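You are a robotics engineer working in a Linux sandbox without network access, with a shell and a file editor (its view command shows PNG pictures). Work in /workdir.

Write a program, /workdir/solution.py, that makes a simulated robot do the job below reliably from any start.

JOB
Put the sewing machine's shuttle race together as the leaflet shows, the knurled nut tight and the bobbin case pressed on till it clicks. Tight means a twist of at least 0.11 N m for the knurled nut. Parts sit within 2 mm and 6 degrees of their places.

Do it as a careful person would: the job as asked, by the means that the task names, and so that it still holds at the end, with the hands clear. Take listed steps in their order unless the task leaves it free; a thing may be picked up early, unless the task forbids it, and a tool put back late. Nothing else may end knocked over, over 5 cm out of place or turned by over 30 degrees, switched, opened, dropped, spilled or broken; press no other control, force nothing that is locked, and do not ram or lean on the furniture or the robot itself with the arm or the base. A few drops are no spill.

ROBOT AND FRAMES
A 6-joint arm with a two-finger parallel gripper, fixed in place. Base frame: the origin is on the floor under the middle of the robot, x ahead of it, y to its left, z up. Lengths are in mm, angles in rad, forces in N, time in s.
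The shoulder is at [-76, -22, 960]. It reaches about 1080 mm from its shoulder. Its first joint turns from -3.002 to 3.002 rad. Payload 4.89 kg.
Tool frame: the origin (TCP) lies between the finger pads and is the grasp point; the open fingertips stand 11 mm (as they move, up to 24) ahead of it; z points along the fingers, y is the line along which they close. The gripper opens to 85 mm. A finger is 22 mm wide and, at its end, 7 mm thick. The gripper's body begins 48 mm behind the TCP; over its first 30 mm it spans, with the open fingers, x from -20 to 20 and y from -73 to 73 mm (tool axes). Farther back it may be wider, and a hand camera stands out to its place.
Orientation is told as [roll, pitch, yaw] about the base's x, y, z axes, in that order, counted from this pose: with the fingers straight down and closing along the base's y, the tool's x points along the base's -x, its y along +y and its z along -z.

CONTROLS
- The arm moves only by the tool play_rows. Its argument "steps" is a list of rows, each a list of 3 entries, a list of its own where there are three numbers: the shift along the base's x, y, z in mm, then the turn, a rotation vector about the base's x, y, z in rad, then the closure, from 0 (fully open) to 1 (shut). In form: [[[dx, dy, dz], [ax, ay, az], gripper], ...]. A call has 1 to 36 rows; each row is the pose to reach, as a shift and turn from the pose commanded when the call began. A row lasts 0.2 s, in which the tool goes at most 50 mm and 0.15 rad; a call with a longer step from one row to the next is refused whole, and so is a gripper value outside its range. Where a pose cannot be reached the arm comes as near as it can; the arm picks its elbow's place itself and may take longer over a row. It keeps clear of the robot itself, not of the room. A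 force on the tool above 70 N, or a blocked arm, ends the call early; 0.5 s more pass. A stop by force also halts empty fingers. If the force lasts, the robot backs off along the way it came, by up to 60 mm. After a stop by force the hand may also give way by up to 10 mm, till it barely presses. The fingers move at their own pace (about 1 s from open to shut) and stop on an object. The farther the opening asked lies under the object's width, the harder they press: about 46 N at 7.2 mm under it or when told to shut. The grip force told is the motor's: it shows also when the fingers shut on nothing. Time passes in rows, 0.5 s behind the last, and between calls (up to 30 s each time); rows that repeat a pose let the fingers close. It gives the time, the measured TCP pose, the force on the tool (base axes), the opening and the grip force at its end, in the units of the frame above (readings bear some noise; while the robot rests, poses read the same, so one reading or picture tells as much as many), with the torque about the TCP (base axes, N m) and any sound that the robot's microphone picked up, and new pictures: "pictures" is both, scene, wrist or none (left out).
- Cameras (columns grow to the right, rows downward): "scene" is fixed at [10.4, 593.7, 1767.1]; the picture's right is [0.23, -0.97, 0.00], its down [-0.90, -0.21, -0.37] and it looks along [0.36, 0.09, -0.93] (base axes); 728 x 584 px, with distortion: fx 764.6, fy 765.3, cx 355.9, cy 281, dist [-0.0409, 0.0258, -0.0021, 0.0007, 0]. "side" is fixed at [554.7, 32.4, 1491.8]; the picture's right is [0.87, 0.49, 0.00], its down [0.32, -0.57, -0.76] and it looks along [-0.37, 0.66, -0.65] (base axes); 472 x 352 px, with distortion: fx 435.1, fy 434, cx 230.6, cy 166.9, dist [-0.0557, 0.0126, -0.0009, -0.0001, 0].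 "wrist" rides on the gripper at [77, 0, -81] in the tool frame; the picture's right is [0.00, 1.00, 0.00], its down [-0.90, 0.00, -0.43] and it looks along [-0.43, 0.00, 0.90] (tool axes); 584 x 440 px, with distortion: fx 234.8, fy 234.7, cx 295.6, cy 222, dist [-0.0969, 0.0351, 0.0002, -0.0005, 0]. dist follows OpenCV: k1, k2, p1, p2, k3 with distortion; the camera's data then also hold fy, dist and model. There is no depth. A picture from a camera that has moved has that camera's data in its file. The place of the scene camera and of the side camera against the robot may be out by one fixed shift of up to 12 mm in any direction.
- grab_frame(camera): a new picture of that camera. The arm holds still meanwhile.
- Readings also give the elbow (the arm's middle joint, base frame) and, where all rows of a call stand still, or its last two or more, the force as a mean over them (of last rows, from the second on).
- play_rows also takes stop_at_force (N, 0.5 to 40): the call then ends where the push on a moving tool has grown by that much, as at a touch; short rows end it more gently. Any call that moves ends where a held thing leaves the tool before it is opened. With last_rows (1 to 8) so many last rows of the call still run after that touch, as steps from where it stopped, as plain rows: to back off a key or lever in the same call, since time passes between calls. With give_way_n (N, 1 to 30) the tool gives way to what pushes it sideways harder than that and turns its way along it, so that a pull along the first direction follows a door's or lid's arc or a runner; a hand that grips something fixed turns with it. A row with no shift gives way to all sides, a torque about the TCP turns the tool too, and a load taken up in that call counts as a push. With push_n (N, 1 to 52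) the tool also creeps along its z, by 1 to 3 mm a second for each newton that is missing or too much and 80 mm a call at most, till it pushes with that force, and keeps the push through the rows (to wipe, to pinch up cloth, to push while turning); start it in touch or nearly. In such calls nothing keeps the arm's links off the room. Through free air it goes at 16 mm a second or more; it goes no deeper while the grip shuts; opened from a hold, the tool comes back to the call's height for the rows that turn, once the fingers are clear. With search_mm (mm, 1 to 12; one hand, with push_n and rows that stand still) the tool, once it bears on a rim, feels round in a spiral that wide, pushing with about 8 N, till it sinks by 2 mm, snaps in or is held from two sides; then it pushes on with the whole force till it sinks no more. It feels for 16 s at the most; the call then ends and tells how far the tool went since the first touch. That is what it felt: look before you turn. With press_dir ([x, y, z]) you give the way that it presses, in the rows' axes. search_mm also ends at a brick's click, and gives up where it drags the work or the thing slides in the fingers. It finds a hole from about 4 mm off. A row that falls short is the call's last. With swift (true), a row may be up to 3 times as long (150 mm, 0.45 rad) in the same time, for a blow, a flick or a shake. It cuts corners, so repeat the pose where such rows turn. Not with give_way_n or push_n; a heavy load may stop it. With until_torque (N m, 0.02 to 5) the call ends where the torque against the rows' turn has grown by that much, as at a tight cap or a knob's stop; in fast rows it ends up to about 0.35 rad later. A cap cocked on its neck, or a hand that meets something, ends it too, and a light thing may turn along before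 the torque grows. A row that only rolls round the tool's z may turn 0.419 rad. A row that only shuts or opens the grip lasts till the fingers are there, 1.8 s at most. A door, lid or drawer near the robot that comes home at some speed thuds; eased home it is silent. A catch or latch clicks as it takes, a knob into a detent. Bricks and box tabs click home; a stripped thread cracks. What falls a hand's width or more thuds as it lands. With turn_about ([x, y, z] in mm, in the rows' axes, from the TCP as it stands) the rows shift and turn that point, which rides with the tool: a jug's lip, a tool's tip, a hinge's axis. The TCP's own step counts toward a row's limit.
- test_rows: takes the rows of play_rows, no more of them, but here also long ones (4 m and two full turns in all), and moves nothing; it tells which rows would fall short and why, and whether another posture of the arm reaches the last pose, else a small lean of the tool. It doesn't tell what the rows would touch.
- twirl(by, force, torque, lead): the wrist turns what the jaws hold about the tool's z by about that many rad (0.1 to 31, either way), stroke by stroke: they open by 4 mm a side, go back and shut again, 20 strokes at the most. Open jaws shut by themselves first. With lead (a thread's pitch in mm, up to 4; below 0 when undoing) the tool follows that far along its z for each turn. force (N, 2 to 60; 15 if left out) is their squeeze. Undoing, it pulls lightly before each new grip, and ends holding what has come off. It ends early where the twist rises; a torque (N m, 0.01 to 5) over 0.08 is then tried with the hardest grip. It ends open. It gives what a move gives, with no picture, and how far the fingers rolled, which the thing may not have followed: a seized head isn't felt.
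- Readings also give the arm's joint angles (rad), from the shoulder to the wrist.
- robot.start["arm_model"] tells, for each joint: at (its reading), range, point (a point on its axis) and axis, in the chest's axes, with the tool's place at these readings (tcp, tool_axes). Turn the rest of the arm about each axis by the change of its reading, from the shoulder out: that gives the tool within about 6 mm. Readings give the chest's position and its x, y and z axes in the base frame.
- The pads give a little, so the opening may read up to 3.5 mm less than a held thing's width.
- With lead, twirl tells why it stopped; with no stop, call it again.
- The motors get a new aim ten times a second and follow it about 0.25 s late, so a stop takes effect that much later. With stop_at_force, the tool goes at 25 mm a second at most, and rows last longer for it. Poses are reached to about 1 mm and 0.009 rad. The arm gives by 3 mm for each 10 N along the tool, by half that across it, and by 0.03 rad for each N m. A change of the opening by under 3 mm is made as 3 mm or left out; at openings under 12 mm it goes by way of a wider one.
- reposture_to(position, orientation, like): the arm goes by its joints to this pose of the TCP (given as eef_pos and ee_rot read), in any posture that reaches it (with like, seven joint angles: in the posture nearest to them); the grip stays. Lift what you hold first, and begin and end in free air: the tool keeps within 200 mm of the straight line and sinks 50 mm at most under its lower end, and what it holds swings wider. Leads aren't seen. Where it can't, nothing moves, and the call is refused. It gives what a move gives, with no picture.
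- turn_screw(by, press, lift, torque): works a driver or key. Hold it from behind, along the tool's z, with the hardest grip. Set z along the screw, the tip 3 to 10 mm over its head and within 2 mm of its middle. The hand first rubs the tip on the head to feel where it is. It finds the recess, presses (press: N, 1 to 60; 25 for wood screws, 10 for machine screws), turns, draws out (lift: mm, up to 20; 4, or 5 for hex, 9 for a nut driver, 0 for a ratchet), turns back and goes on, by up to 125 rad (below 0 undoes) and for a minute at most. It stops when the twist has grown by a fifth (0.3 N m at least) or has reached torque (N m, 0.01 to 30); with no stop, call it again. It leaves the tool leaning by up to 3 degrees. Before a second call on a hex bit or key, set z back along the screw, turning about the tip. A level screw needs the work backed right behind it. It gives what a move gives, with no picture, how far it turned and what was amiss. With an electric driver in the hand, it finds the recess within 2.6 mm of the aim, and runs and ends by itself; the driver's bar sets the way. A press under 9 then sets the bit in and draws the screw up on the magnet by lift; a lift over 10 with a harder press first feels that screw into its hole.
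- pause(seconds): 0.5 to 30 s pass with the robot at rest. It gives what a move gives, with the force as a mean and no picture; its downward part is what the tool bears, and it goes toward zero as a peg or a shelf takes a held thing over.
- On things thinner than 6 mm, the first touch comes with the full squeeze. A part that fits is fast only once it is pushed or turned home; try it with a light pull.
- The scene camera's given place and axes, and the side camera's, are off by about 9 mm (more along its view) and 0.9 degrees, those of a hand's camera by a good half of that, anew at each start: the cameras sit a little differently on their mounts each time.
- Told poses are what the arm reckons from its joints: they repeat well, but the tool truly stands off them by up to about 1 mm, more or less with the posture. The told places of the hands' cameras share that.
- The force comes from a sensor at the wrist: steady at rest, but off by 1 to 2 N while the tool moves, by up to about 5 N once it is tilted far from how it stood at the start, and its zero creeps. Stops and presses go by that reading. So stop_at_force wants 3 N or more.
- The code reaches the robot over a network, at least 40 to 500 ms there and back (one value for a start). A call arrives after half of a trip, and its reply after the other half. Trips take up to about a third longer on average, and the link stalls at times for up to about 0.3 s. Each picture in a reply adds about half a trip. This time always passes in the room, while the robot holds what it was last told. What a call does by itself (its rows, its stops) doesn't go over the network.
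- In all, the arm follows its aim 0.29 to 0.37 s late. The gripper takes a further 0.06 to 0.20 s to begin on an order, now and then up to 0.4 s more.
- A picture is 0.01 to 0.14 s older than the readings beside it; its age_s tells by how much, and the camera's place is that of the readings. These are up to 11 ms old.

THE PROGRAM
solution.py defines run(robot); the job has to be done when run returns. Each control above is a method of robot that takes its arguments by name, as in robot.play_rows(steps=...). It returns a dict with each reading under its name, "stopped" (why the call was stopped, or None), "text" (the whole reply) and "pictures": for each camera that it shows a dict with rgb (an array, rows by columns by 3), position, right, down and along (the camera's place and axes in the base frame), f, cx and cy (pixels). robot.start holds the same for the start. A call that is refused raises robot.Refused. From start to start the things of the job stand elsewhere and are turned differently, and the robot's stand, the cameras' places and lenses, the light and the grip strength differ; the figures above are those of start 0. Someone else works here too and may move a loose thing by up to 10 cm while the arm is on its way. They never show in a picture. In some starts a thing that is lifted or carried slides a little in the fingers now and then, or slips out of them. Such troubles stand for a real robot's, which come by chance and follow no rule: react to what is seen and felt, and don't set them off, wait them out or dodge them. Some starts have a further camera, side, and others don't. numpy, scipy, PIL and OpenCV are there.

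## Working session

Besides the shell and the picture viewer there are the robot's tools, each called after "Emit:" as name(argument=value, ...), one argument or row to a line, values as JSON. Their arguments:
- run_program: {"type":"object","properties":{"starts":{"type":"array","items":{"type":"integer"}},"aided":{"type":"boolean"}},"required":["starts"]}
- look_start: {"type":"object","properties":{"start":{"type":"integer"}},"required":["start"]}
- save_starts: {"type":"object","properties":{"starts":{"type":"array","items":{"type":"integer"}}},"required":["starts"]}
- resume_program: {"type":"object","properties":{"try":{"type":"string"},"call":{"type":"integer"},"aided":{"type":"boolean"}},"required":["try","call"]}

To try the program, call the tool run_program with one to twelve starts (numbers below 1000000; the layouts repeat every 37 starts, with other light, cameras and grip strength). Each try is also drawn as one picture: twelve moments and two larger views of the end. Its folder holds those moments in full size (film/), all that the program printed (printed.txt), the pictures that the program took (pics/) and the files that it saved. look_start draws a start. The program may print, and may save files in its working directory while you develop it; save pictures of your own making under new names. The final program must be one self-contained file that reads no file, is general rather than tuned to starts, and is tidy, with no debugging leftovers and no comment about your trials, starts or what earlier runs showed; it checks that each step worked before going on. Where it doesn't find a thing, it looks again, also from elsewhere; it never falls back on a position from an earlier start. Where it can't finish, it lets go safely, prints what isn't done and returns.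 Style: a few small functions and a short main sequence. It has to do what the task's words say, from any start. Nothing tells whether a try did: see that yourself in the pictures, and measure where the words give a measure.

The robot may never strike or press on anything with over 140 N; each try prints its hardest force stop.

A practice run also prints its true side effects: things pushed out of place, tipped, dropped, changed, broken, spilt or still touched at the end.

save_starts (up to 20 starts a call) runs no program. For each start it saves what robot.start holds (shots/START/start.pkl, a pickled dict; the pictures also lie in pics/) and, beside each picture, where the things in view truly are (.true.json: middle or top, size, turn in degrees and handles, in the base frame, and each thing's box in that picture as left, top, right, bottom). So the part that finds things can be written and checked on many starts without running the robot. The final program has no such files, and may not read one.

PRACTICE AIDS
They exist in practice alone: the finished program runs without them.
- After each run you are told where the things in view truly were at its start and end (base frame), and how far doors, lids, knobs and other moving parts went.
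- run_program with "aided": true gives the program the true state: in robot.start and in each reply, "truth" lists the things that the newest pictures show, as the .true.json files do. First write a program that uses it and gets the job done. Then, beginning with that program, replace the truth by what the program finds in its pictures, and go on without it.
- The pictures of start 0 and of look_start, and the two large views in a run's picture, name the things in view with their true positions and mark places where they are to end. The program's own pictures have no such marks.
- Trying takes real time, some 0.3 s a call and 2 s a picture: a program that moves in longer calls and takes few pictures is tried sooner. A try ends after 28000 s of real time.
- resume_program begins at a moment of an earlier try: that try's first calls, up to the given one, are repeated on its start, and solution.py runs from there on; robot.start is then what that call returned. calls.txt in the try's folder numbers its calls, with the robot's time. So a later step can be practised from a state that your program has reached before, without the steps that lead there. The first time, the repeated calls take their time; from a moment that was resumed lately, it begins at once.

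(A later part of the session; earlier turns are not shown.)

```bash
cd /workdir && cat src/a_shapes.py src/b_models.py src/d_arm.py src/e_bench.py
```

```text
"""Puts the shuttle race together: hook, bobbin, ring, nut and case, in the leaflet's order.

Things are found by matching the edges of their shapes to the pictures. Poses are 4 x 4
matrices in the base frame (mm). The race's own frame has its origin on the work board
under the race's middle, x from the stud to the pin and y toward the leaflet.
"""
from contextlib import suppress
from dataclasses import dataclass
from itertools import product

import cv2
import numpy as np
from numpy.linalg import inv, norm
from scipy import fft, ndimage
from scipy.spatial.transform import Rotation

X, Y, Z = np.eye(3)
DEG = np.pi / 180


# ---------------------------------------------------------------- poses and shapes

def pose(at=(0, 0, 0), turn=(0, 0, 0)):
    frame = np.eye(4)
    frame[:3, :3] = Rotation.from_rotvec(turn).as_matrix()
    frame[:3, 3] = at
    return frame


def apply(frame, points):
    """Points carried by one pose, or by each pose of a stack."""
    moved = np.asarray(points, float) @ np.swapaxes(frame[..., :3, :3], -1, -2)
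    return moved + (frame[:, None, :3, 3] if frame.ndim == 3 else frame[:3, 3])


def turn_of(frame):
    return Rotation.from_matrix(frame[..., :3, :3]).as_rotvec()


def heading(frame):
    return np.arctan2(frame[1, 0], frame[0, 0])


def unit(vectors):
    return vectors / (norm(vectors, axis=-1, keepdims=True) + 1e-12)


def angle_between(a, b):
    return np.arccos(np.clip((a * b).sum(-1), -1, 1))


def righting(axis, onto):
    """The turn that brings one direction onto another."""
    return unit(np.cross(axis, onto)) * angle_between(axis, onto)


def turned(frame, about, turn):
    return pose(about, turn) @ pose(-about) @ frame


def line(start, end, facing=(0, 0, 0)):
    """Edge samples: rows of point, direction and, on an outline of a round wall, its normal."""
    count = int(np.clip(norm(end - start) / 1.5, 1, 40))
    return [[start + (end - start) * (i + 0.5) / count, unit(end - start), facing]
            for i in range(count)]


class Box:
    def __init__(self, x, y, z):
        self.spans = np.array([sorted(x), sorted(y), sorted(z)], float)

    def distance(self, x, y, z):
        gaps = [np.abs(v - span.mean()) - np.ptp(span) / 2 for v, span in zip((x, y, z), self.spans)]
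        return np.maximum(np.maximum(gaps[0], gaps[1]), gaps[2])

    def edges(self):
        corners = np.array(list(product(*self.spans)))
        return [sample for a, b in product(corners, corners)
                if (a != b).sum() == 1 and (b >= a).all() for sample in line(a, b)]


class Round:
    """An upright cylinder or cone; with a bore a tube, of which an arc (degrees) may be kept."""

    def __init__(self, radius, z, at=(0, 0), top=None, bore=0, arc=(0, 360)):
        self.radii, self.z, self.at = (radius, top or radius), z, np.array([*at, 0.0])
        self.bore, self.arc = bore, np.radians(arc)

    def distance(self, x, y, z):
        x, y = x - self.at[0], y - self.at[1]
        r, (low, high) = np.sqrt(x * x + y * y), self.z
        wall = self.radii[0] + (self.radii[1] - self.radii[0]) * np.clip((z - low) / (high - low), 0, 1)
        gap = np.maximum(r - wall, np.maximum(low - z, z - high))
        if self.bore:
            gap = np.maximum(gap, self.bore - r)
        if np.ptp(self.arc) < 6:
            aside = np.abs((np.arctan2(y, x) - self.arc.mean() + np.pi) % (2 * np.pi) - np.pi)
            gap = np.maximum(gap, r * (aside - np.ptp(self.arc) / 2))
        return gap

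    def spokes(self, count):
        angles = self.arc[0] + np.ptp(self.arc) * (np.arange(count) + 0.5) / count
        return [np.cos(a) * X + np.sin(a) * Y for a in angles]

    def edges(self):
        rims = [*zip(self.radii, self.z), (self.bore, self.z[1]), (self.bore, self.z[0])]
        found = [[self.at + r * out + z * Z, np.cross(Z, out), 0 * Z] for r, z in rims if r
                 for out in self.spokes(max(8, int(np.ptp(self.arc) * r / 1.5)))]
        if self.radii[0] == self.radii[1]:
            for out in self.spokes(round(np.ptp(self.arc) / (10 * DEG))):
                found += line(*[self.at + r * out + z * Z for r, z in rims[:2]], out)
        if np.ptp(self.arc) < 6:
            for a in self.arc:
                ends = [self.at + r * (np.cos(a) * X + np.sin(a) * Y) + z * Z for r, z in rims]
                for i in range(4):
                    found += line(ends[i - 1], ends[i])
        return found


class Shape:
    """Solids less holes, with samples of the edges that jut out."""

    def __init__(self, solids, holes=()):
        self.solids, self.holes = solids, holes
        rows = np.array([row for piece in (*solids, *holes) for row in piece.edges()], float)
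        points, ways, facing = rows.transpose(1, 0, 2)
        across = unit(np.cross(ways, (0.01, 0.02, 1)))
        probes = [points + 0.2 * (np.cos(a) * across + np.sin(a) * np.cross(ways, across))
                  for a in (np.arange(16) + 0.5) * np.pi / 8]
        buried = (self.distance(np.array(probes)) < 0).sum(0)
        keep = np.where(facing.any(1), np.abs(buried - 8) < 2, (buried > 1) & (buried < 7))
        self.points, self.ways, self.facing = points[keep], ways[keep], facing[keep]
        self.radius = norm(self.points[:, :2], axis=1).max()
        self.middle = (self.points[:, 2].min() + self.points[:, 2].max()) / 2 * Z

    def distance(self, points):
        """About how far points lie outside of the shape (below 0: inside)."""
        xyz = np.moveaxis(points, -1, 0).astype(np.float32, order="C")
        gap = np.minimum.reduce([solid.distance(*xyz) for solid in self.solids])
        for hole in self.holes:
            gap = np.maximum(gap, -hole.distance(*xyz))
        return gap


# ---------------------------------------------------------------- what the things look like

RACE = Shape([
    Box((-59.7, 59.7), (-39.6, 39.6), (0.7, 17.7)), Round(28, (20, 26.4)), Round(28, (26.4, 35.2), bore=21.2),
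    Box((-44, -26), (-6.6, 6.6), (20, 35.2)), Box((26, 44), (-6.6, 6.6), (20, 35.2)),
    Round(21.4, (26.4, 33.7), bore=15.3, arc=(203.7, 336.3)),
    Round(2.65, (35.2, 48.5), (-38, 0)), Round(1.5, (35.2, 44), (38, 0))])
BOARD = Shape([
    Box((-200, 200), (-110, 90), (-9, 0)), Box((-170, -150), (-69, -41), (0, 8)),
    Box((-135, -115), (26, 50), (0, 8)), Box((109, 115), (23, 53), (0, 8)), Box((155, 161), (23, 53), (0, 8))])
BENCH = Shape(RACE.solids + BOARD.solids)
BLOCK = Shape(RACE.solids + [Box((-59, 59), (-39, 39), (0, 20))])
ROOM = Shape(BOARD.solids + [
    Box((-345, 900), (-125, 600), (-60, -9)), Round(7.5, (0, 8), (-100, -50)),
    Box((180, 270), (165, 300), (-9, 16)), Box((133, 900), (290, 600), (-9, 400))])
LEAFLET, LEAFLET_FOOT = Shape([Box((-310, 133), (0, 200), (0, 330))]), pose((0, 146, -9), -35.8 * DEG * X)

HOOK = Shape([
    Round(13.55, (0.5, 6.9)), Round(20.9, (0.5, 9.1), bore=17, arc=(-14.5, 194.5)),
    Round(17.1, (0.5, 3), bore=13.4, arc=(-17, 197)), Round(2.5, (6.9, 19.3))])
BOBBIN = Shape([Round(10.15, (0, 1), bore=2.75), Round(9.8, (1, 10.5), bore=2.75), Round(10.15, (10.5, 11.5), bore=2.75)])
RING = Shape(
    [Round(28, (0.3, 4.1), bore=18.3), Box((-45, -26), (-7.1, 7.1), (0.3, 4.1)), Box((26, 45), (-7.1, 7.1), (0.3, 4.1)),
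     Box((-7.45, -5.35), (20, 27), (4.1, 12)), Box((5.35, 7.45), (20, 27), (4.1, 12)),
     Box((-7.45, -3.3), (20, 27), (4.1, 4.6)), Box((3.3, 7.45), (20, 27), (4.1, 4.6))],
    [Round(2.9, (0.3, 4.1), (-38, 0)), Round(2.1, (0.3, 4.1), (38, 0))])
NUT = Shape([Round(5.8, (0, 3.3), bore=2.55), Round(9.45, (3.3, 15.3), bore=2.55)])
CASE = Shape(
    [Round(12.25, (0, 14.8)), Round(12.25, (14.8, 16.3), top=10.9), Box((-8.7, 8.7), (-3, 3), (16.3, 16.9)),
     Box((-2.1, 2.1), (12, 26), (11, 13.1))],
    [Round(10.6, (0, 13.5))])


def lead(width):
    """How far the fingertips stand ahead of the TCP at this opening."""
    return 24 - (width - 10) ** 2 / 420


def fingers(narrow, wide):
    """All that the fingers sweep between two openings, in the tool's frame."""
    return Shape([Box((-half, half), (side * (narrow / 2 + inner), side * (wide / 2 + outer)), (back, lead(narrow) - short))
                  for side in (-1, 1) for half, inner, outer, back, short in
                  ((11, 0, 7, -15, 0), (12, 6, 13, -20, 13), (14, 6, 22, -48, 24))])


def hull(narrow, wide):
    """Points on the outside of the hand and its camera, with a margin away from the fingertips."""
    inner, outer, tip = narrow / 2, wide / 2, lead(narrow)
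    cuts = [(11, y, tip - back) for y in (inner, (inner + outer + 7) / 2, outer + 7) for back in (0, 3, 6, 10, 14)]
    cuts += [(11, outer + 10, tip - 10), (12, outer + 13, tip - 14), (11, inner, tip - 20), (13, outer + 14, tip - 20),
             (12, inner, tip - 34), (16, outer + 22, tip - 34), (20, outer + 32, tip - 50),
             (25, 78, -44), (25, 45, -44), (25, 15, -44), (25, 78, -80),
             (50, 15, -74), (35, 42, -74), (50, 15, -115), (35, 42, -115), (52, 20, -160)]
    camera = product((50, 78, 106), (-30, 0, 30), (-58, -115))
    return np.array([(k * x, side * y, z) for x, y, z in cuts for k in (-1, -0.5, 0, 0.5, 1) for side in (-1, 1)]
                    + list(camera))


# ---------------------------------------------------------------- the arm

class Trouble(Exception):
    """A step did not work, and may be tried again."""


class Lost(Exception):
    """Something that the job needs cannot be found or reached."""


class Arm:
    """Moves, grips and takes pictures; knows what the arm can reach."""

    def __init__(self, robot):
        self.robot, self.closure, self.mount, self.eyepieces, self.heard = robot, 0.0, np.eye(4), [], ""
        self.shoulder = np.add(robot.start["chest position"], robot.start["arm_model"]["point"][0])
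        self.read(robot.start)

    def read(self, reply):
        turn = Rotation.from_euler("xyz", reply["ee_rot"]).as_rotvec()
        self.tool = self.reading = pose(reply["eef_pos"], turn) @ DOWN
        self.width = reply["width"]
        return self.listen(reply)

    def listen(self, reply):
        self.heard += " ".join(line for line in reply["text"].splitlines() if line.startswith("heard"))
        return reply

    def wrist(self, tool):
        """For tool poses: the wrist's three housings, and the axis from which the roll counts."""
        centre = tool[..., :3, 3] - 242 * tool[..., :3, 2]
        x, y = np.moveaxis(centre - self.shoulder, -1, 0)[:2]
        bearing = np.arctan2(y, x) - np.arcsin(134 / np.maximum(np.hypot(x, y), 134))
        side = np.stack([-np.sin(bearing), np.cos(bearing), 0 * x], -1)
        link = unit(np.cross(tool[..., :3, 2], side))
        return np.stack([centre, centre - 100 * link, centre - 100 * link - 134 * side], -2), link

    def roll(self, tool):
        link = self.wrist(tool)[1]
        return np.arctan2((link * tool[..., :3, 1]).sum(-1), -(link * tool[..., :3, 0]).sum(-1))

    def reaches(self, tool):
        """Whether poses are in reach, without the hand folding back toward the forearm."""
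        housings = self.wrist(tool)[0]
        stretch = norm(housings[..., 2, :] - self.shoulder, axis=-1)
        folded = (unit(housings[..., 2, :] - housings[..., 1, :]) * tool[..., :3, 2]).sum(-1)
        return (stretch < 810) & (np.abs(self.roll(tool)) < 2.95) & (-0.88 < folded) & (folded < 0.72)

    def aimed(self, at, pointing, roll):
        """The tool pose at a place, with its fingers' direction and the last joint's roll."""
        tool = pose(at)
        tool[:3, 2] = unit(np.asarray(pointing, float))
        link = self.wrist(tool)[1]
        tool[:3, 0] = -np.cos(roll) * link - np.sin(roll) * np.cross(tool[:3, 2], link)
        tool[:3, 1] = np.cross(tool[:3, 2], tool[:3, 0])
        return tool

    def drawn_in(self, tool):
        """The same pose, moved toward the robot as far as is needed to reach it."""
        inward, roll = unit((self.shoulder - tool[:3, 3]) * (1, 1, 0)), np.clip(self.roll(tool), -2.9, 2.9)
        ways = [tool] + [self.aimed(tool[:3, 3] + d * inward, tool[:3, 2], roll) for d in range(0, 400, 4)]
        return next((way for way in ways if self.reaches(way)), tool)

    def path(self, start, goal, pace=40):
        """Poses along the line from one pose to another, easing in and out."""
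        rolls = self.roll(start), self.roll(goal)
        swing = max(abs(rolls[1] - rolls[0]) + 2 * norm(goal[:3, 2] - start[:3, 2]), norm(turn_of(goal @ inv(start))))
        count = int(1.5 * max(norm(goal[:3, 3] - start[:3, 3]) / pace, swing / 0.12)) + 1
        shares = [s * s * (3 - 2 * s) for s in np.linspace(0, 1, count + 1)]
        blends = [(1 - s) * start + s * goal for s in shares]
        return [self.aimed(blend[:3, 3], (*blend[:2, 2], -np.sqrt(1 - blend[:2, 2] @ blend[:2, 2])),
                           np.interp(s, (0, 1), rolls)) for s, blend in zip(shares, blends)]

    def play(self, poses, start, **options):
        rows = [[list(p[:3, 3] - start[:3, 3]), list(turn_of(p @ inv(start))), self.closure] for p in poses]
        return self.read(self.robot.play_rows(steps=rows, **options))

    def move(self, goal, pace=40, **options):
        """True if the tool got there without being stopped."""
        path = self.path(self.tool, goal, pace)
        return not any(self.play(path[i + 1:i + 23], path[i], **options)["stopped"]
                       for i in range(0, len(path) - 1, 22))

    def ease_to(self, goal, share):
        """A short, exact move. Arrivals scatter, so only a share of the miss is taken to last."""
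        self.move(goal, 8)
        self.look()
        miss = inv(goal) @ self.tool
        self.tool = goal @ pose(share * miss[:3, 3], share * turn_of(miss))

    def stay(self, rows, **options):
        return self.play([self.tool] * rows, self.tool, **options)

    def open_to(self, width):
        self.closure = float(np.clip(1 - width / 85.3, 0, 1))
        self.stay(3)

    def holds(self):
        return self.closure == 1 and self.width > 2

    def twirl(self, **options):
        reply = self.read(self.robot.twirl(**options))
        self.closure = 1.0 if reply["grip_force"] > 2 else 1 - self.width / 85.3
        return reply

    def look(self, screens=()):
        """A picture from the hand. The camera's told pose also gives the tool's, free of backlash."""
        view = View(self.listen(self.robot.grab_frame(camera="wrist"))["pictures"]["wrist"], self.mount)
        self.eyepieces.append(inv(self.reading) @ view.told)
        eyepieces = np.array(self.eyepieces)
        self.tool = view.told @ inv(pose(eyepieces[:, :3, 3].mean(0), turn_of(eyepieces).mean(0)))
        view.screens = [(fingers(self.width, self.width), self.tool), *screens]
        return view


# ---------------------------------------------------------------- the bench

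class Bench:
    """Knows where the board, the race and the parts are, and takes the hand about clear of them."""

    def __init__(self, arm):
        self.arm, self.board, self.race = arm, None, None
        self.calibrated = self.surveyed = False
        self.places, self.leads = {}, {}  # for loose parts: where each was last seen, and where else it may be
        self.fitted = {}                  # for fitted parts: the pose in the race's frame
        self.held = None                  # the pose, in the tool's frame, of the part that is carried
        self.balked = []                  # tool poses at which the fingers failed to get at the present part

    def seat(self, part):
        """Where the part belongs. The bobbin and the case go by the part under them."""
        under = self.fitted.get({bobbin: hook, case: bobbin}.get(part), pose(part.seat))
        return self.race @ pose((*under[:2, 3], part.seat[2]))

    def assembly(self):
        return [(RACE, self.race)] + [(part.shape, self.race @ frame) for part, frame in self.fitted.items()]

    def things(self, but=None):
        return [(ROOM, self.board), (LEAFLET, self.board @ LEAFLET_FOOT), (BLOCK, self.race), *self.assembly()[1:],
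                *[(part.shape, frame) for part, frame in self.places.items() if part is not but]]

    def gaps(self, points, but=None):
        return np.min([shape.distance(apply(inv(frame), points)) for shape, frame in self.things(but)], 0)

    def clearance(self, tools, points, but=None):
        """For a stack of tool poses: the least room around points of the hand and around the wrist."""
        gaps = self.gaps(np.concatenate([apply(tools, points), self.arm.wrist(tools)[0]], 1), but)
        return np.minimum(gaps[:, :-3].min(1), gaps[:, -3:].min(1) - 70)

    def travel(self, goal, part=None):
        """Goes up, across and down to a pose. A part is carried low for as long as the way allows."""
        arm, points = self.arm, hull(self.arm.width, self.arm.width)
        if part:
            points = np.vstack([points, apply(self.held, part.shape.points[::6])])

        def raised(tool, level):
            return arm.drawn_in(pose(max(level + self.board[2, 3] - apply(tool, points)[:, 2].min(), 0) * Z) @ tool)

        start, stops = arm.tool, []
        for level in range(20 if norm(goal[:2, 3] - start[:2, 3]) < 60 else 33, 150, 6):
            path = arm.path(raised(start, level), raised(goal, level), 10)
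            blocked = self.clearance(np.array(path), points, part) < 6
            if not blocked.any():
                break
            last = path[max(blocked.argmax() - 2, 0)]
            if part and norm(last[:2, 3] - start[:2, 3]) > 60:
                start, stops = last, stops + [path[0], last]
        for via in stops + [path[0], path[-1], goal]:
            if norm(via - arm.tool) > 2 or via is goal and norm(via - path[-1]) > 0.01:
                if not arm.move(via):
                    raise Trouble(f"the {part.name} slipped out" if part and not arm.holds() else "a move was stopped")

    def view(self, target, yaw, ahead, height, pitch=0):
        """Takes a picture from over a point, with the camera turned by yaw from the robot's side."""
        sideways = np.cross(unit((target - self.arm.shoulder) * (1, 1, 0)), Z)
        tools = np.array([
            pose(target, lean * sideways) @ pose(turn=(turn_of(self.board)[2] + np.pi / 2 + yaw) * Z)
            @ pose((ahead, 0, height + higher), -pitch * Y) @ DOWN
            for higher in range(0, 80, 12) for lean in (0, 0.1, 0.2, 0.3, 0.45)])
        free = self.arm.reaches(tools) & (self.clearance(tools, hull(20, 85)) > 4)
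        self.travel(tools[free.argmax()] if free.any() else self.arm.drawn_in(tools[-1]))
        return self.arm.look()

    def spot_board(self):
        """A rough pose of the board from the scene camera."""
        view, hits = View(self.arm.robot.grab_frame(camera="scene")["pictures"]["scene"]), []
        for level in range(680, 861, 30):
            centre = view.eye + view.pose[:3, 2] * (level - view.eye[2]) / view.pose[2, 2]
            facing = np.arctan2(centre[1], centre[0]) - np.pi / 2
            hits += sweep(BENCH, [view], [pose(centre, (facing + a * DEG) * Z) for a in range(-75, 76, 3)], 300, 3.5)[:1]
        return refine(BENCH, max(hits, key=lambda hit: hit[0])[1], [view], (8, 6, 4, 3, 2), (20, 20, 20, 0, 0, 0.1))

    def sight_race(self, yaw):
        """Rough poses of the board and the race from one picture, taken from over the board."""
        views = [self.view(self.board[:3, 3], yaw, 10, 200)]
        guesses = [self.board @ pose(rise * Z, a * DEG * Z) for rise in range(-48, 49, 6) for a in (-2, 0, 2)]
        board = sweep(BENCH, views, guesses, 70, 2)[0][1]
        board = refine(BENCH, board, views, (8, 6, 4, 3, 2), (20, 20, 20, 0.01, 0.01, 0.05))
        race = sweep(RACE, views, [board @ pose(turn=a * DEG * Z) for a in range(-180, 180, 5)], 130, 1.5)[0][1]
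        race = max((refine(RACE, guess, views, (4, 3, 2), (9, 9, 0, 0, 0, 0.1), board)
                    for guess in (board, race, race @ pose(turn=np.pi * Z))),
                   key=lambda frame: agreement(RACE, frame, views) + 0.05 * (frame[:3, 0] @ board[:3, 0]))
        trace("rough", agreement(BOARD, board, views), agreement(RACE, race, views), inv(board) @ race)
        return board, race, views

    def survey(self):
        """Measures the board and the race from close by, and the first time also the hand camera's mount."""
        for yaw in (0, 0.6, -0.6, 0):
            if not self.calibrated:
                self.board = self.race = self.spot_board()
            board, race, views = self.sight_race(yaw)
            if agreement(BOARD, board, views) < 0.25:
                continue
            level = (self.board if self.calibrated else board)[2, 3]
            self.board, self.race = [pose((*f[:2, 3], level), heading(f) * Z) for f in (board, race)]
            views += [self.view(self.race[:3, 3], *viewpoint)
                      for viewpoint in ((-1.4, 20, 80), (0, -20, 90, 0.5), (0, 45, 80), (1.4, 20, 80))]
            for view in views:
                view.screens += self.assembly()
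            if self.calibrated:
                return self.track(views[1:])
            race, board, mount = calibrate(self.race, self.board, views)
            if min(agreement(RACE, race, [view]) for view in views[1:]) > 0.22:
                self.race, self.board, self.arm.mount = race, board, mount
                self.calibrated = self.surveyed = True
                trace("survey", [round(float(agreement(RACE, race, [view])), 2) for view in views], self, inv(board) @ race)
                return
        raise Lost("the race is nowhere to be seen")

    def track(self, views):
        """Follows the race, which stands loose on the board."""
        guesses = [self.race @ pose(turn=a * DEG * Z) for a in range(-6, 7, 2)]
        race = max((refine(RACE, guess, views, (3, 2, 1.5), (2, 2, 0, 0, 0, 0.02))
                    for guess in (self.race, sweep(RACE, views, guesses, 12, 1)[0][1])),
                   key=lambda frame: agreement(RACE, frame, views))
        trace("race", inv(self.race) @ race, agreement(RACE, race, views))
        self.surveyed = agreement(RACE, race, views) > 0.17
        if not self.surveyed:
            raise Trouble("the race has moved")
        self.race = race

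    def scan(self, yaw):
        """Looks over the table, and notes for each loose part the places where it may be, likeliest first."""
        loose, sightings = [part for part in PARTS if part not in self.fitted], []
        stations = [(220, -50), (220, 90), (0, 90), (0, -50), (-220, -50), (-220, 90)]
        for x, y in [(220, 200), (390, 110), (390, -40)] * bool(yaw) + stations:
            view = self.view(apply(self.board, (x, y, 0)), yaw, 35, 135)
            for spot in view.spots([(BOARD, self.board), *self.assembly()], self.board[2, 3]):
                u, v, _ = apply(inv(self.board), spot)
                if abs(u - x) < 118 and abs(v - y) < 78 and v > -120:
                    frames = [glimpse(part, view, spot - 3 * Z) for part in loose]
                    sightings += [(likeness(part, frame, [view]) * min(1, part.shape.radius / 20) ** 0.25, part, frame)
                                  for part, frame in zip(loose, frames)]
        self.places, self.leads, spare = {}, {part: [] for part in loose}, []
        for _, part, frame in sorted(sightings, key=lambda sighting: -sighting[0]):
            if any(norm(frame[:2, 3] - place[:2, 3]) < other.shape.radius + 5 for other, place in self.places.items()):
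                spare.append((part, frame))
            else:
                self.places.setdefault(part, frame)
                self.leads[part].append(frame)
        for part, frame in spare:
            self.leads[part].append(frame)

    def inspect(self, part, guess, thorough):
        """Looks at a place from three sides; the part's pose if it is there."""
        middle = apply(guess, part.shape.middle)
        on_race = (np.abs(apply(inv(self.race), middle)[:2]) < (55, 35)).all()
        ground = np.append(middle[:2], self.board[2, 3] + 28 * on_race)
        yaws = (-1.4, 0, 1.4) if self.arm.roll(self.arm.tool) > 0 else (1.4, 0, -1.4)
        views = [self.view(ground, yaw, 22, 54) for yaw in yaws]
        if on_race:
            for view in views:
                view.screens += self.assembly() + [(part.shape, guess)]
            self.track(views)
        for view in views:
            view.screens[1:] = self.assembly() + [(BOARD, self.board)]
        frame = identify(part, views, guess, ground, thorough)
        trace("inspect", part, frame, likeness(part, frame, views))
        return frame if likeness(part, frame, views) > part.proof else None

    def find(self, part):
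        """Looks where the part was last seen, then all over the table and the race, also from other sides."""
        if not self.surveyed:
            self.survey()
        for yaw in (None, 0, 0.8, -0.8):
            if yaw is None:
                guesses = [self.places[part]] if part in self.places else []
            else:
                self.scan(yaw)
                guesses = self.leads[part][:5 if yaw else 3] + [self.race @ pose(x * X) for x in (0, -40, 40)]
            self.places.pop(part, None)
            for i, guess in enumerate(guesses):
                if all(norm(guess[:2, 3] - other[:2, 3]) > 15 for other in guesses[:i]):
                    frame = self.inspect(part, guess, thorough=bool(yaw))
                    if frame is not None:
                        self.places[part] = frame
                        return frame
        raise Lost(f"the {part.name} is nowhere to be seen")
```

```bash
cd /workdir && cut -c1-260 runs/019_start118/log.txt | head -50; cat t44.py; cat src/c_wparts.py | sed -n 1,80p; cat dev.py | head -80
```

```text
[3 p2 t6] rough 0.70 0.43 (-0.10 -0.01 0.00 | 0.0 0.0 -0.1)
[12 p6 t28] survey [0.43, 0.49, 0.56, 0.48, 0.47] race [414.1 654.9 766.6] -45.09 mount (-1.29 -7.18 1.67 | -0.0 -0.1 -0.0) (0.13 -0.27 0.00 | 0.0 0.0 -0.2)
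[30 p15 t89] inspect shuttle hook @(35.7 112.8 -8.3 | yaw -6.6 tilt 0.0) 0.63  TRUE mid(36.4 116.0 1.4) yaw -8 tilt 0
[30 p15 t89] plan shuttle hook tool @(35.7 112.8 25.9 | yaw -96.6 tilt 180.0) width 5.00 goal @(-0.0 -0.0 26.5 | yaw 0.0 tilt 0.0) True  TRUE mid(36.4 116.0 1.4) yaw -8 tilt 0
[33 p16 t105] before pick shuttle hook @(35.8 112.8 -8.2 | yaw -6.7 tilt 0.1) 0.65 (0.09 0.01 0.04 | 0.1 0.0 -0.1)  TRUE mid(36.4 116.0 1.4) yaw -8 tilt 0
[36 p17 t108] gripped shuttle hook (-0.03 0.36 -0.33 | -0.0 -0.1 -0.3) 5.30  TRUE mid(37.2 115.3 2.4) yaw -7 tilt 0
[40 p18 t113] in hand shuttle hook @(-0.4 0.8 43.5 | yaw 0.0 tilt 0.2) 0.48 108.15 (0.00 -0.10 -0.07 | -0.0 0.0 -0.0) slid @(-0.4 0.5 43.8 | yaw 0.0 tilt 0.7) 0.51 115.32 0.11  TRUE mid(-0.9 3.5 53.4) yaw 0 tilt 0
[40 p18 t113] race (-0.01 0.19 0.00 | 0.0 0.0 -0.0) 0.42
   <45> play_rows {'stop_at_force': 4} -> [ 0.2 -0.1 60.7] F[-0.2, 0.2, 0.6] M[-0.04, -0.05, -0.02] w5.3 g49.7 stopped=stopped in row 27: the force on the tool changed by as much as was ask :: 
[45 p20 t122] left 0.40 (0.47 -0.12 26.91 | -0.1 -0.4 0.1)
[54 p23 t141] race (-0.00 -0.20 0.00 | 0.0 0.0 0.2) 0.45
[54 p23 t141] inspect shuttle hook @(0.1 0.3 26.6 | yaw -0.0 tilt 0.0) 0.65  TRUE mid(0.6 3.5 36.4) yaw -0 tilt 0
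[54 p23 t141] SEATED shuttle hook @(0.1 0.3 26.6 | yaw -0.0 tilt 0.0) (0.12 0.34 26.64 | 0.0 -0.0 -0.0)  TRUE mid(0.6 3.5 36.4) yaw -0 tilt 0
[60 p26 t160] inspect bobbin @(-100.1 -50.3 9.4 | yaw 7.5 tilt 0.0) 0.64  TRUE mid(-99.2 -50.8 14.4) yaw -0 tilt 0
[60 p26 t160] plan bobbin tool @(-100.1 -50.3 36.4 | yaw -82.5 tilt 180.0) width 20.30 goal @(0.1 0.3 33.8 | yaw 7.5 tilt 0.0) True  TRUE mid(-99.2 -50.8 14.4) yaw -0 tilt 0
[63 p27 t174] before pick bobbin @(-100.1 -50.2 9.4 | yaw 7.5 tilt 0.1) 0.74 (-0.00 0.14 0.00 | 0.0 -0.0 -0.0)  TRUE mid(-99.2 -50.8 14.4) yaw -0 tilt 0
[66 p28 t178] gripped bobbin (-0.30 0.10 -0.34 | -0.2 -0.1 -0.0) 20.10  TRUE mid(-99.2 -50.8 14.4) yaw -0 tilt 0
[71 p29 t184] in hand bobbin @(-0.6 0.5 54.2 | yaw 7.5 tilt 0.5) 0.65 110.87 (0.04 0.16 0.31 | -0.0 -0.0 0.0) slid @(-0.8 1.7 53.0 | yaw 7.5 tilt 0.7) 0.67 114.11 0.26  TRUE mid(-0.1 -0.0 59.4) yaw -0 tilt 1
[71 p29 t184] race (-0.08 0.13 0.00 | 0.0 0.0 -0.3) 0.42
   <76> play_rows {'stop_at_force': 4} -> [ 0.2 -0.1 60.9] F[-0.6, -0.2, 0.7] M[0.05, -0.07, -0.03] w20.1 g53.2 stopped=stopped in row 26: the force on the tool changed by as much as was ask :: 
[76 p31 t193] left 0.14 (0.03 0.28 33.94 | 0.2 -0.1 7.3)
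[85 p34 t211] race (0.12 -0.16 0.00 | 0.0 0.0 0.0) 0.46
[85 p34 t211] inspect bobbin @(0.2 0.8 34.6 | yaw 51.6 tilt 0.0) 0.51  TRUE mid(-0.2 0.0 39.4) yaw -1 tilt 0
[85 p34 t211] SEATED bobbin @(0.2 0.8 34.6 | yaw 51.6 tilt 0.0) (0.23 0.83 34.61 | 0.0 -0.0 51.6)  TRUE mid(-0.2 0.0 39.4) yaw -1 tilt 0
[91 p37 t226] inspect race ring @(200.9 11.8 0.3 | yaw -148.3 tilt 11.4) 0.54  TRUE mid(202.0 10.7 6.4) yaw -149 tilt 12
[91 p37 t226] plan race ring tool @(218.6 -8.4 26.7 | yaw 120.7 tilt 168.6) width 14.90 goal @(0.0 0.0 36.6 | yaw 0.0 tilt 0.0) True  TRUE mid(202.0 10.7 6.4) yaw -149 tilt 12
[97 p38 t254] before pick race ring @(201.0 11.4 0.5 | yaw -148.2 tilt 11.4) 0.50 (0.13 0.43 0.18 | 0.0 -0.0 0.1)  TRUE mid(202.0 10.7 6.4) yaw -149 tilt 12
[100 p39 t258] gripped race ring (-0.40 0.16 0.03 | 0.3 -0.2 0.2) 14.80  TRUE mid(202.7 11.4 6.4) yaw -149 tilt 12
[105 p40 t270] in hand race ring @(0.6 -0.2 58.6 | yaw 0.1 tilt 0.4) 0.42 238.25 (-0.03 0.19 -0.32 | 0.0 0.0 -0.2) slid @(0.6 -0.2 58.7 | yaw 0.1 tilt 0.6) 0.42 235.61 0.11  TRUE mid(0.5 -0.7 64.4) yaw -1 tilt 1
[105 p40 t270] race (0.11 -0.22 0.00 | 0.0 0.0 0.1) 0.41
   <110> play_rows {'stop_at_force': 4} -> [ 0.3 23.4 66.1] F[-0.6, 0.2, -0.2] M[-0.03, -0.12, -0.01] w14.8 g52.5 stopped=stopped in row 29: the force on the tool changed by as much as was ask :: 
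[110 p42 t280] left 0.29 (0.08 0.47 36.77 | 0.3 0.1 -0.1)
[119 p45 t299] race (-0.21 -0.00 0.00 | 0.0 0.0 0.1) 0.39
[119 p45 t299] inspect race ring @(0.5 0.3 37.2 | yaw 0.2 tilt 2.0) 0.42  TRUE mid(0.6 -0.5 42.4) yaw -0 tilt 0
[119 p45 t299] SEATED race ring @(0.5 0.3 37.2 | yaw 0.2 tilt 2.0) (0.48 0.30 37.24 | -1.6 1.1 0.2)  TRUE mid(0.6 -0.5 42.4) yaw -0 tilt 0
[126 p48 t322] inspect knurled nut @(-37.2 67.9 0.6 | yaw 82.5 tilt 0.0) 0.55  TRUE mid(-36.1 67.4 8.4) yaw 160 tilt 0
[126 p48 t322] plan knurled nut tool @(-37.2 67.9 29.5 | yaw -82.5 tilt 180.0) width 19.60 goal @(-38.0 0.0 41.3 | yaw 82.5 tilt 0.0) True  TRUE mid(-36.1 67.4 8.4) yaw 160 tilt 0
[129 p49 t337] before pick knurled nut @(-37.4 68.1 0.6 | yaw 82.5 tilt 0.0) 0.54 (0.18 0.25 0.05 | -0.0 -0.0 -0.0)  TRUE mid(-36.1 67.4 8.4) yaw 160 tilt 0
[132 p50 t341] gripped knurled nut (-0.55 0.40 0.03 | -0.1 0.2 -0.0) 18.20  TRUE mid(-36.8 68.1 8.4) yaw 166 tilt 1
[136 p51 t345] in hand knurled nut @(-39.1 0.4 59.8 | yaw 82.2 tilt 0.1) 0.49 61.88 (-0.17 0.19 -0.27 | 0.0 0.0 0.3) slid @(-39.5 2.5 58.1 | yaw 82.2 tilt 1.3) 0.53 66.12 0.64  TRUE mid(-39.0 -0.4 67.4) yaw 166 tilt 1
[136 p51 t345] race (-0.32 -0.09 0.00 | 0.0 0.0 0.8) 0.36
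   <141> play_rows {'stop_at_force': 4} -> [-37.8  -0.7  75.6] F[-1.4, 0.3, -1.7] M[-0.11, -0.09, 0.01] w18.2 g52.9 stopped=stopped in row 14: the force on the tool changed by as much as was ask :: 
[141 p53 t352] left 5.62 (-38.02 -0.04 46.92 | -0.1 -0.1 82.4)
   <142> twirl {'by': 31, 'torque': 0.16, 'lead': 0.8} -> [-37.8  -0.6  74.9] F[-0.6, 0.2, 0.2] M[-0.04, -0.08, -0.04] w28.5 g0.1 stopped=None :: mean force: [-0.41, 0.09, 0.15] / fingers rolled: 18.326 / strokes: 7
   <143> twirl {'by': 31, 'torque': 0.16, 'lead': 0.8} -> [-37.4  -0.3  73. ] F[-0.5, 0.3, 0.0] M[-0.05, -0.06, -0.02] w28.5 g0.0 stopped=None :: mean force: [-0.69, 0.31, 0.11] / fingers rolled: 15.708 / strokes: 6
   <144> twirl {'by': 31, 'torque': 0.16, 'lead': 0.8} -> [-37.7  -0.4  72.7] F[0.3, 0.3, 0.2] M[-0.03, 0.03, -0.01] w28.5 g0.0 stopped=the twist at the wrist rose to the torque asked for :: mean force: [-0.02, 0.39, -0.05] / fingers rolled: 3.56 / strokes: 4
[152 p56 t528] race (0.29 0.02 0.00 | 0.0 0.0 -0.4) 0.40
[152 p56 t528] inspect knurled nut @(-38.5 -0.1 42.5 | yaw 0.5 tilt 0.0) 0.43  TRUE mid(-38.2 -0.8 49.4) yaw 154 tilt 0
[152 p56 t528] SEATED knurled nut @(-38.5 -0.1 42.5 | yaw 0.5 tilt 0.0) (-38.49 -0.06 42.54 | -0.0 -0.0 0.5)  TRUE mid(-38.2 -0.8 49.4) yaw 154 tilt 0
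[158 p59 t542] inspect bobbin case @(-223.2 -34.6 -8.3 | yaw 162.1 tilt 0.0) 0.62  TRUE mid(-225.2 -41.9 0.4) yaw 163 tilt 0
from data import *
import core,time,sys
CAL=pickle.load(open('cal.pkl','rb')); rng=np.random.default_rng(int(sys.argv[1]))
class R: pass
for part in PARTS:
  for lean in {hook:[0,22,150,180],ring:[0,180],bobbin:[90],nut:[90,180],case:[90,180]}[part]:
    res=[]; t0=time.time()
    while len(res)<6:
        i=int(rng.choice(list(CAL))); r=R(); r.start=devlib.start(i); b=Bench(Arm(r)); b.race=b.board=CAL[i][0]
        b.fitted={p:pose(p.seat) for p in PARTS[:PARTS.index(part)]}
        f=attitudes(part.shape,[lean],[rng.uniform(0,360)],[180 if lean==150 else 115 if lean==90 else 0])[0]
        x,y=rng.uniform(-230,230),rng.uniform(-90,130)
        f=b.race@pose((x,y,0 if abs(x)<200 and y<90 else -9))@f; pts=apply(f,part.shape.points)
        if min(s.distance(apply(inv(q),pts)).min() for s,q in b.things())<-0.1: continue
        n=0
        while n<7:
            b.places={part:f}
            try: grip,w,goal,home=plan(b,part,f)
            except Lost: n='L%d(%d,%d;%d)'%(n,x,y,len(open_grips(b,part,f)[0])); break
            if home: break
            n+=1; tl=angle_between(goal[:3,2],Z)/DEG
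            if tl<part.tipping+1: goal=pose(goal[:3,3]*(1,1,0)+b.race[2,3]*Z,righting(goal[:3,2],Z))@pose(turn=turn_of(goal))
            f=goal
        res.append(n)
    print(part.name,lean,res,round(time.time()-t0),flush=True)


# ---------------------------------------------------------------- the loose parts

def attitudes(shape, leans, headings=range(0, 360, 15), spins=(0,)):
    """Poses of a shape that rests on level ground with its middle over the origin (degrees)."""
    frames = [pose(turn=h * DEG * Z) @ pose(turn=lean * DEG * X) @ pose(turn=spin * DEG * Z)
              for lean, h, spin in product(leans, headings, spins)]
    for frame in frames:
        frame[:3, 3] = -apply(frame, shape.middle) * (1, 1, 0) - apply(frame, shape.points)[:, 2].min() * Z
    return frames


def flipped(height, axis):
    return pose(2 * height * Z, np.pi * axis)


def grips(at, span, width, closings):
    """Tool poses that pinch an upright strip of a part: (pose, width, length of strip in the pads)."""
    strip, found = np.array(at) + np.linspace(*span, 40)[:, None] * Z, []
    for closing, pitch in product(closings, range(-180, 180, 15)):
        frame = pose(strip.mean(0), closing * DEG * Z) @ pose(turn=pitch * DEG * Y) @ DOWN
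        x, _, z = apply(inv(frame), strip).T
        for aside, depth in product((0, -5, 5, -8, 8) if pitch else (0, -6, 6), np.arange(-3, 9, 1.5 if pitch else 0.5)):
            length = np.ptp(span) * np.mean((np.abs(x - aside) < 10.5) & (z < depth))
            if length > min(4.5, 0.55 * np.ptp(span)):
                tool = frame.copy()
                tool[:3, 3] += frame[:3, :3] @ (aside, 0, depth - lead(width))
                found.append((tool, width, length - 0.15 * abs(aside)))
    return found


def end_grips(length):
    """The same for a round part that is pinched by its flat ends."""
    across = pose(length / 2 * Z, np.pi / 2 * X)
    return [(across @ tool, width, span) for tool, width, span in grips((0, 0, 0), (-7, 7), length, (0, 180))]


@dataclass(eq=False)
class Part:
    name: str
    shape: Shape
    lies: list      # groups of attitudes in which it may be found
    twins: list     # turns of it that look much alike
    grips: list
    seat: tuple     # its place in the race's frame
    entry: float    # the height over its seat at which it first meets the race
    last: float     # how much of that it goes only by being screwed or pressed
    keyed: bool     # whether it has to face one way on its seat
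    tipping: float  # the lean (degrees) from which it surely falls back upright
    proof: float    # the agreement with the pictures from which it counts as found


DOWN = pose(turn=np.pi * Y)
AROUND, ASKEW = range(0, 360, 15), range(0, 360, 60)
SPINS = [pose(turn=a * Z) for a in (-0.25, -0.1, 0.1, 0.25)]
NUDGES = [pose(turn=0.1 * axis) for axis in (X, -X, Y, -Y)] + [pose(2.5 * Z), pose(-2.5 * Z)]

hook = Part(
    "shuttle hook", HOOK,
    [attitudes(HOOK, [0]), attitudes(HOOK, [22], ASKEW, AROUND), attitudes(HOOK, [150], spins=[180])], SPINS,
    grips((0, 0, 0), (7, 18.5), 5, AROUND) + grips((0, 0, 0), (0.5, 9), 41.8, (90, 270)),
    (0, 0, 26.5), 10, 0, True, 55, 0.42)
bobbin = Part(
    "bobbin", BOBBIN,
    [attitudes(BOBBIN, [0], [0]), attitudes(BOBBIN, [25], ASKEW), attitudes(BOBBIN, [90])], [],
    grips((0, 0, 0), (0, 11.5), 20.3, AROUND) + end_grips(11.5), (0, 0, 33.8), 14, 0, False, 40, 0.38)
ring = Part(
    "race ring", RING,
    [attitudes(RING, [0], range(0, 180, 10)), attitudes(RING, [14], ASKEW, range(0, 180, 10))],
    [pose(turn=np.pi * Z), flipped(2.2, X), flipped(2.2, Y)],
    grips((0, 23.5, 0), (4.1, 12), 14.9, (90, 270)) + grips((0, 0, 0), (0.3, 4.1), 56, AROUND)
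    + grips((-41, 0, 0), (0.3, 4.1), 14.2, (0, 180)) + grips((41, 0, 0), (0.3, 4.1), 14.2, (0, 180)),
    (0, 0, 36.6), 15, 0, True, 70, 0.36)
nut = Part(
    "knurled nut", NUT,
    [attitudes(NUT, [0, 180], [0]), attitudes(NUT, [25, 155], ASKEW), attitudes(NUT, [90])], [flipped(9.3, X)],
    grips((0, 0, 0), (3, 15.3), 19.6, AROUND) + end_grips(15.3), (-38, 0, 41.3), 10.5, 4.7, False, 20, 0.3)
case = Part(
    "bobbin case", CASE,


import time as _time, pickle as _pickle, traceback as _tb
_LOG = open('log.txt', 'w'); _S = dict(bench=None, truth={}, n=0, pic=0, clock=0)
_NM = {'bobbin': 'orange bobbin'}
def _f(a):
    b = _S['bench']
    if isinstance(a, Part): return a.name
    if isinstance(a, Bench): _S['bench'] = a; return 'race ' + str(np.round(a.race[:3, 3], 1)) + f' {turn_of(a.race)[2]/DEG:.2f} mount ' + _f(a.arm.mount)
    if isinstance(a, np.ndarray) and a.shape == (4, 4):
        if norm(a[:3, 3]) > 500 and b is not None and b.race is not None:
            a = inv(b.race) @ a
            return '@(%.1f %.1f %.1f | yaw %.1f tilt %.1f)' % (*a[:3, 3], np.arctan2(a[1, 0], a[0, 0]) / DEG, angle_between(a[:3, 2], Z) / DEG)
        return '(%.2f %.2f %.2f | %.1f %.1f %.1f)' % (*a[:3, 3], *turn_of(a) / DEG)
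    if isinstance(a, float): return '%.2f' % a
    if isinstance(a, np.ndarray): return str(np.round(a, 2))
    return str(a)
def trace(*a):
    s = ' '.join(_f(x) for x in a); b = _S['bench']
    for x in a:
        if isinstance(x, Part) and b is not None and _NM.get(x.name, x.name) in _S['truth']:
            t = _S['truth'][_NM.get(x.name, x.name)]
            s += '  TRUE mid(%.1f %.1f %.1f) yaw %.0f tilt %d' % (*apply(inv(b.race), t['centre']), (t['yaw'] - turn_of(b.race)[2] / DEG + 180) % 360 - 180, t['tilt'])
    print(f"[{_S['n']} p{_S['pic']} t{_S['clock']:.0f}]", s, file=_LOG, flush=True)
class _Robot:
    def __init__(s, r): s.r = r; s.start = r.start; s.Refused = r.Refused; s.pics = []
    def __getattr__(s, name):
        def call(**k):
            r = getattr(s.r, name)(**k); _S['n'] += 1; _S['clock'] = r.get('clock', _S['clock'])
            if r.get('pictures'):
                _S['pic'] += 1; _S['truth'] = {t['name']: t for t in r.get('truth', [])}
                b = _S['bench']
                s.pics.append(dict(n=_S['n'], pictures=r['pictures'], truth=r.get('truth'), tool=b and b.arm.tool, width=b and b.arm.width, race=b and b.race, held=b and b.held))
            opts = {a: v for a, v in k.items() if a != 'steps'}
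            if name != 'grab_frame' and (set(opts) - {'stop_at_force'} or r['stopped'] or 'click' in r['text'] or 'thud' in r['text'] or 'sound' in r['text'] or 'hear' in r['text']):
                b = _S['bench']; keys = ('joints allow', 'stopped', 'clock', 'eef_pos', 'ee_rot', 'wrist_force', 'moment', 'width', 'grip_force', 'joint angles', 'elbow', 'chest', 'truth')
                txt = ' / '.join(l for l in r['text'].split('\n') if not l.startswith(keys))
                at = np.round(apply(inv(b.race), r['eef_pos']), 1) if b else ''
                print(f"   <{_S['n']}> {name} {opts} -> {at} F{r['wrist_force']} M{r['moment']} w{r['width']} g{r['grip_force']} stopped={str(r['stopped'])[:70]} :: {txt[:400]}", file=_LOG, flush=True)
            return r
        return call
_run = run
def run(robot):
    r = _Robot(robot); t0 = _time.process_time()
    try: _run(r)
    except Exception: _tb.print_exc(file=_LOG); print('EXC', _tb.format_exc()[-300:])
    b = _S['bench']
    _pickle.dump((b and b.race, b and b.arm.mount, r.pics), open('pics.pkl', 'wb'))
    print('calls', _S['n'], 'pics', _S['pic'], 'clock', _S['clock'], 'cpu', round(_time.process_time() - t0))
```

```bash
cd /workdir && sed -n 80,148p src/c_wparts.py; cat data.py; cat build.py
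```

```text
    "bobbin case", CASE,
    [attitudes(CASE, [0]), attitudes(CASE, [24], ASKEW, AROUND), attitudes(CASE, [180]),
     attitudes(CASE, [90], spins=[-115, 115])], SPINS + [flipped(8, Y)],
    grips((0, 0, 0), (0, 14.8), 24.5, AROUND) + end_grips(16.9), (0, 0, 33.2), 14, 1.7, True, 35, 0.35)
PARTS = hook, bobbin, ring, nut, case


def sunk(part, frame, view):
    """How deep a pose would bury the part in the known things, beyond the error of a fit."""
    points = apply(frame, part.shape.points[::3])
    return max([0] + [-1.5 - shape.distance(apply(inv(place), points)).min() for shape, place in view.screens])


def merit(part, frame, views):
    """Rewards edges that are borne out, and a little the right side up."""
    seen, due = np.mean([view.support(part.shape, frame) for view in views], 0)
    return seen - 0.2 * due + 4 * frame[2, 2] - 30 * sunk(part, frame, views[0])


def right_colour(part, frame, views):
    """Tells the nut from the bobbin, which is of much the same shape."""
    brass = np.mean([view.yellowness(apply(frame, part.shape.middle)) for view in views]) > 0.36
    return part not in (bobbin, nut) or brass == (part is nut)


def right_end(part, frame, views):
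    """Tells the ends of the nut apart in close views: its top is plain, its underside bears a collar."""
    votes = 0
    for view in views if part is nut else ():
        facing = unit(view.eye - frame[:3, 3]) @ frame[:3, 2]
        if abs(facing) > 0.5 and norm(view.eye - frame[:3, 3]) < 190:
            ripple = view.ripple(frame @ pose((15.3 if facing > 0 else 3.3) * Z), 3.8, 8)
            votes += np.sign(facing) * np.clip(0.14 - ripple, -0.08, 0.08)
    return votes >= 0


def likeness(part, frame, views):
    """The agreement of the edges, but none where the colour is wrong or the pose cannot be."""
    possible = right_colour(part, frame, views) and sunk(part, frame, views[0]) < 0.5
    return agreement(part.shape, frame, views) * possible


def best_fit(part, frames, views, reaches=(4, 3, 2, 1.5)):
    return max((refine(part.shape, frame, views, reaches) for frame in frames),
               key=lambda frame: (right_colour(part, frame, views),
                                  merit(part, frame, views) + 20 * right_end(part, frame, views)))


def glimpse(part, view, ground):
    """A rough pose for the part near a point of the board, from one distant view."""
    return best_fit(part, [frame for group in part.lies for _, frame in sweep(
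        part.shape, [view], pose(ground) @ group, 8 + 0.9 * part.shape.radius, 1.4)[:3]], [view], (3, 2))


def identify(part, views, guess, ground, thorough):
    """The pose that fits close views best, of the usual ones or of all that the part may have near a point."""
    unusual = [attitudes(part.shape, [lean], range(0, 360, 24), range(0, 360, 30) if part.keyed else [0])
               for lean in (45, 70, 90, 115, 140, 165) if thorough]
    searches = [(group, 28) for group in part.lies + unusual] + [(group, 7) for group in part.lies]
    best = best_fit(part, [guess] + [frame for group, half in searches for _, frame in sweep(
        part.shape, views, pose(ground) @ group, half, 1, np.arange(-12, 25, 2.5))[:3 if half > 7 else 2]], views)
    for changes in (NUDGES, part.twins, NUDGES, part.twins):
        best = best_fit(part, [best] + [best @ change for change in changes], views, (2.5, 1.5, 1.5))
    if abs(best[2, 2]) > np.cos(16 * DEG):
        level = turned(best, apply(best, 2 * part.shape.middle), righting(best[:3, 2], np.sign(best[2, 2]) * Z))
        level = refine(part.shape, level, views, (2, 1.5, 1.5), (9, 9, 9, 0, 0, 0.3))
        if merit(part, level, views) > merit(part, best, views) - (20 if part is nut else 10):
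            return level
    return best
import pickle,glob,numpy as np,cv2
from core import *
import devlib
NAMES={'hook':'shuttle hook','bobbin':'orange bobbin','ring':'race ring','nut':'knurled nut','case':'bobbin case'}
RUNS={int(d.split('start')[-1]):d for d in sorted(glob.glob('/workdir/runs/00[56]_*'))}
def load(i):
    race,mount,log=pickle.load(open(RUNS[i]+'/log.pkl','rb'))
    T={t['name']:t for r in log for t in r.get('truth',[])}
    return race,mount,log,T
def views(log,mount,tag): return [View(r['pictures']['wrist'],mount) for r in log if r['tag']==NAMES.get(tag,tag)]
def cam(v):
    d=dict(v.lens); d['position']=v.pose[:3,3]; d['right'],d['down'],d['along']=v.pose[:3,:3].T; return d
def crop(v,c,half,n=300,shapes=()):
    cm=cam(v); im=devlib.virt(cm,c,half,n)[...,::-1]; im=im.astype(float); im=(255*np.clip(im/max(np.percentile(im,99.5),100),0,1)**0.8).astype(np.uint8).copy()
    o=v.eye; z=np.asarray(c)-o; d=norm(z); z/=d; x=np.cross(cm['down'],z); x/=norm(x); y=np.cross(z,x)
    for sh,fr in shapes:
        W=apply(fr,v.edges(sh,fr)[0])-o; u=-(W@x)/(W@z)*d*n/2/half+n/2-.5; w=-(W@y)/(W@z)*d*n/2/half+n/2-.5
        for a,b in zip(u,w): cv2.circle(im,(int(a*16),int(b*16)),14,(0,0,255),-1,cv2.LINE_AA,4)
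    return im[::-1,::-1].copy()
sheet=devlib.sheet
import glob,sys,ast
files=sorted(glob.glob('/workdir/src/[a-y]_*.py'))
s=''.join(open(f).read() for f in files)
open('/workdir/core.py','w').write(s)
c=''.join(open(f).read() for f in files[:-1]); drop=set()
for n in ast.walk(ast.parse(c)):
    if isinstance(n,ast.Expr) and isinstance(n.value,ast.Call) and getattr(n.value.func,'id','')=='trace': drop|=set(range(n.lineno,n.end_lineno+1))
c=''.join(l for i,l in enumerate(c.splitlines(True),1) if i not in drop); ast.parse(c); assert 'trace' not in c
open('/workdir/clean.py','w').write(c)
if sys.argv[1:]==['clean']: open('/workdir/solution.py','w').write(c)
elif len(sys.argv)>1: open('/workdir/solution.py','w').write(s+''.join(open('/workdir/'+f).read() for f in sys.argv[1:]))
```

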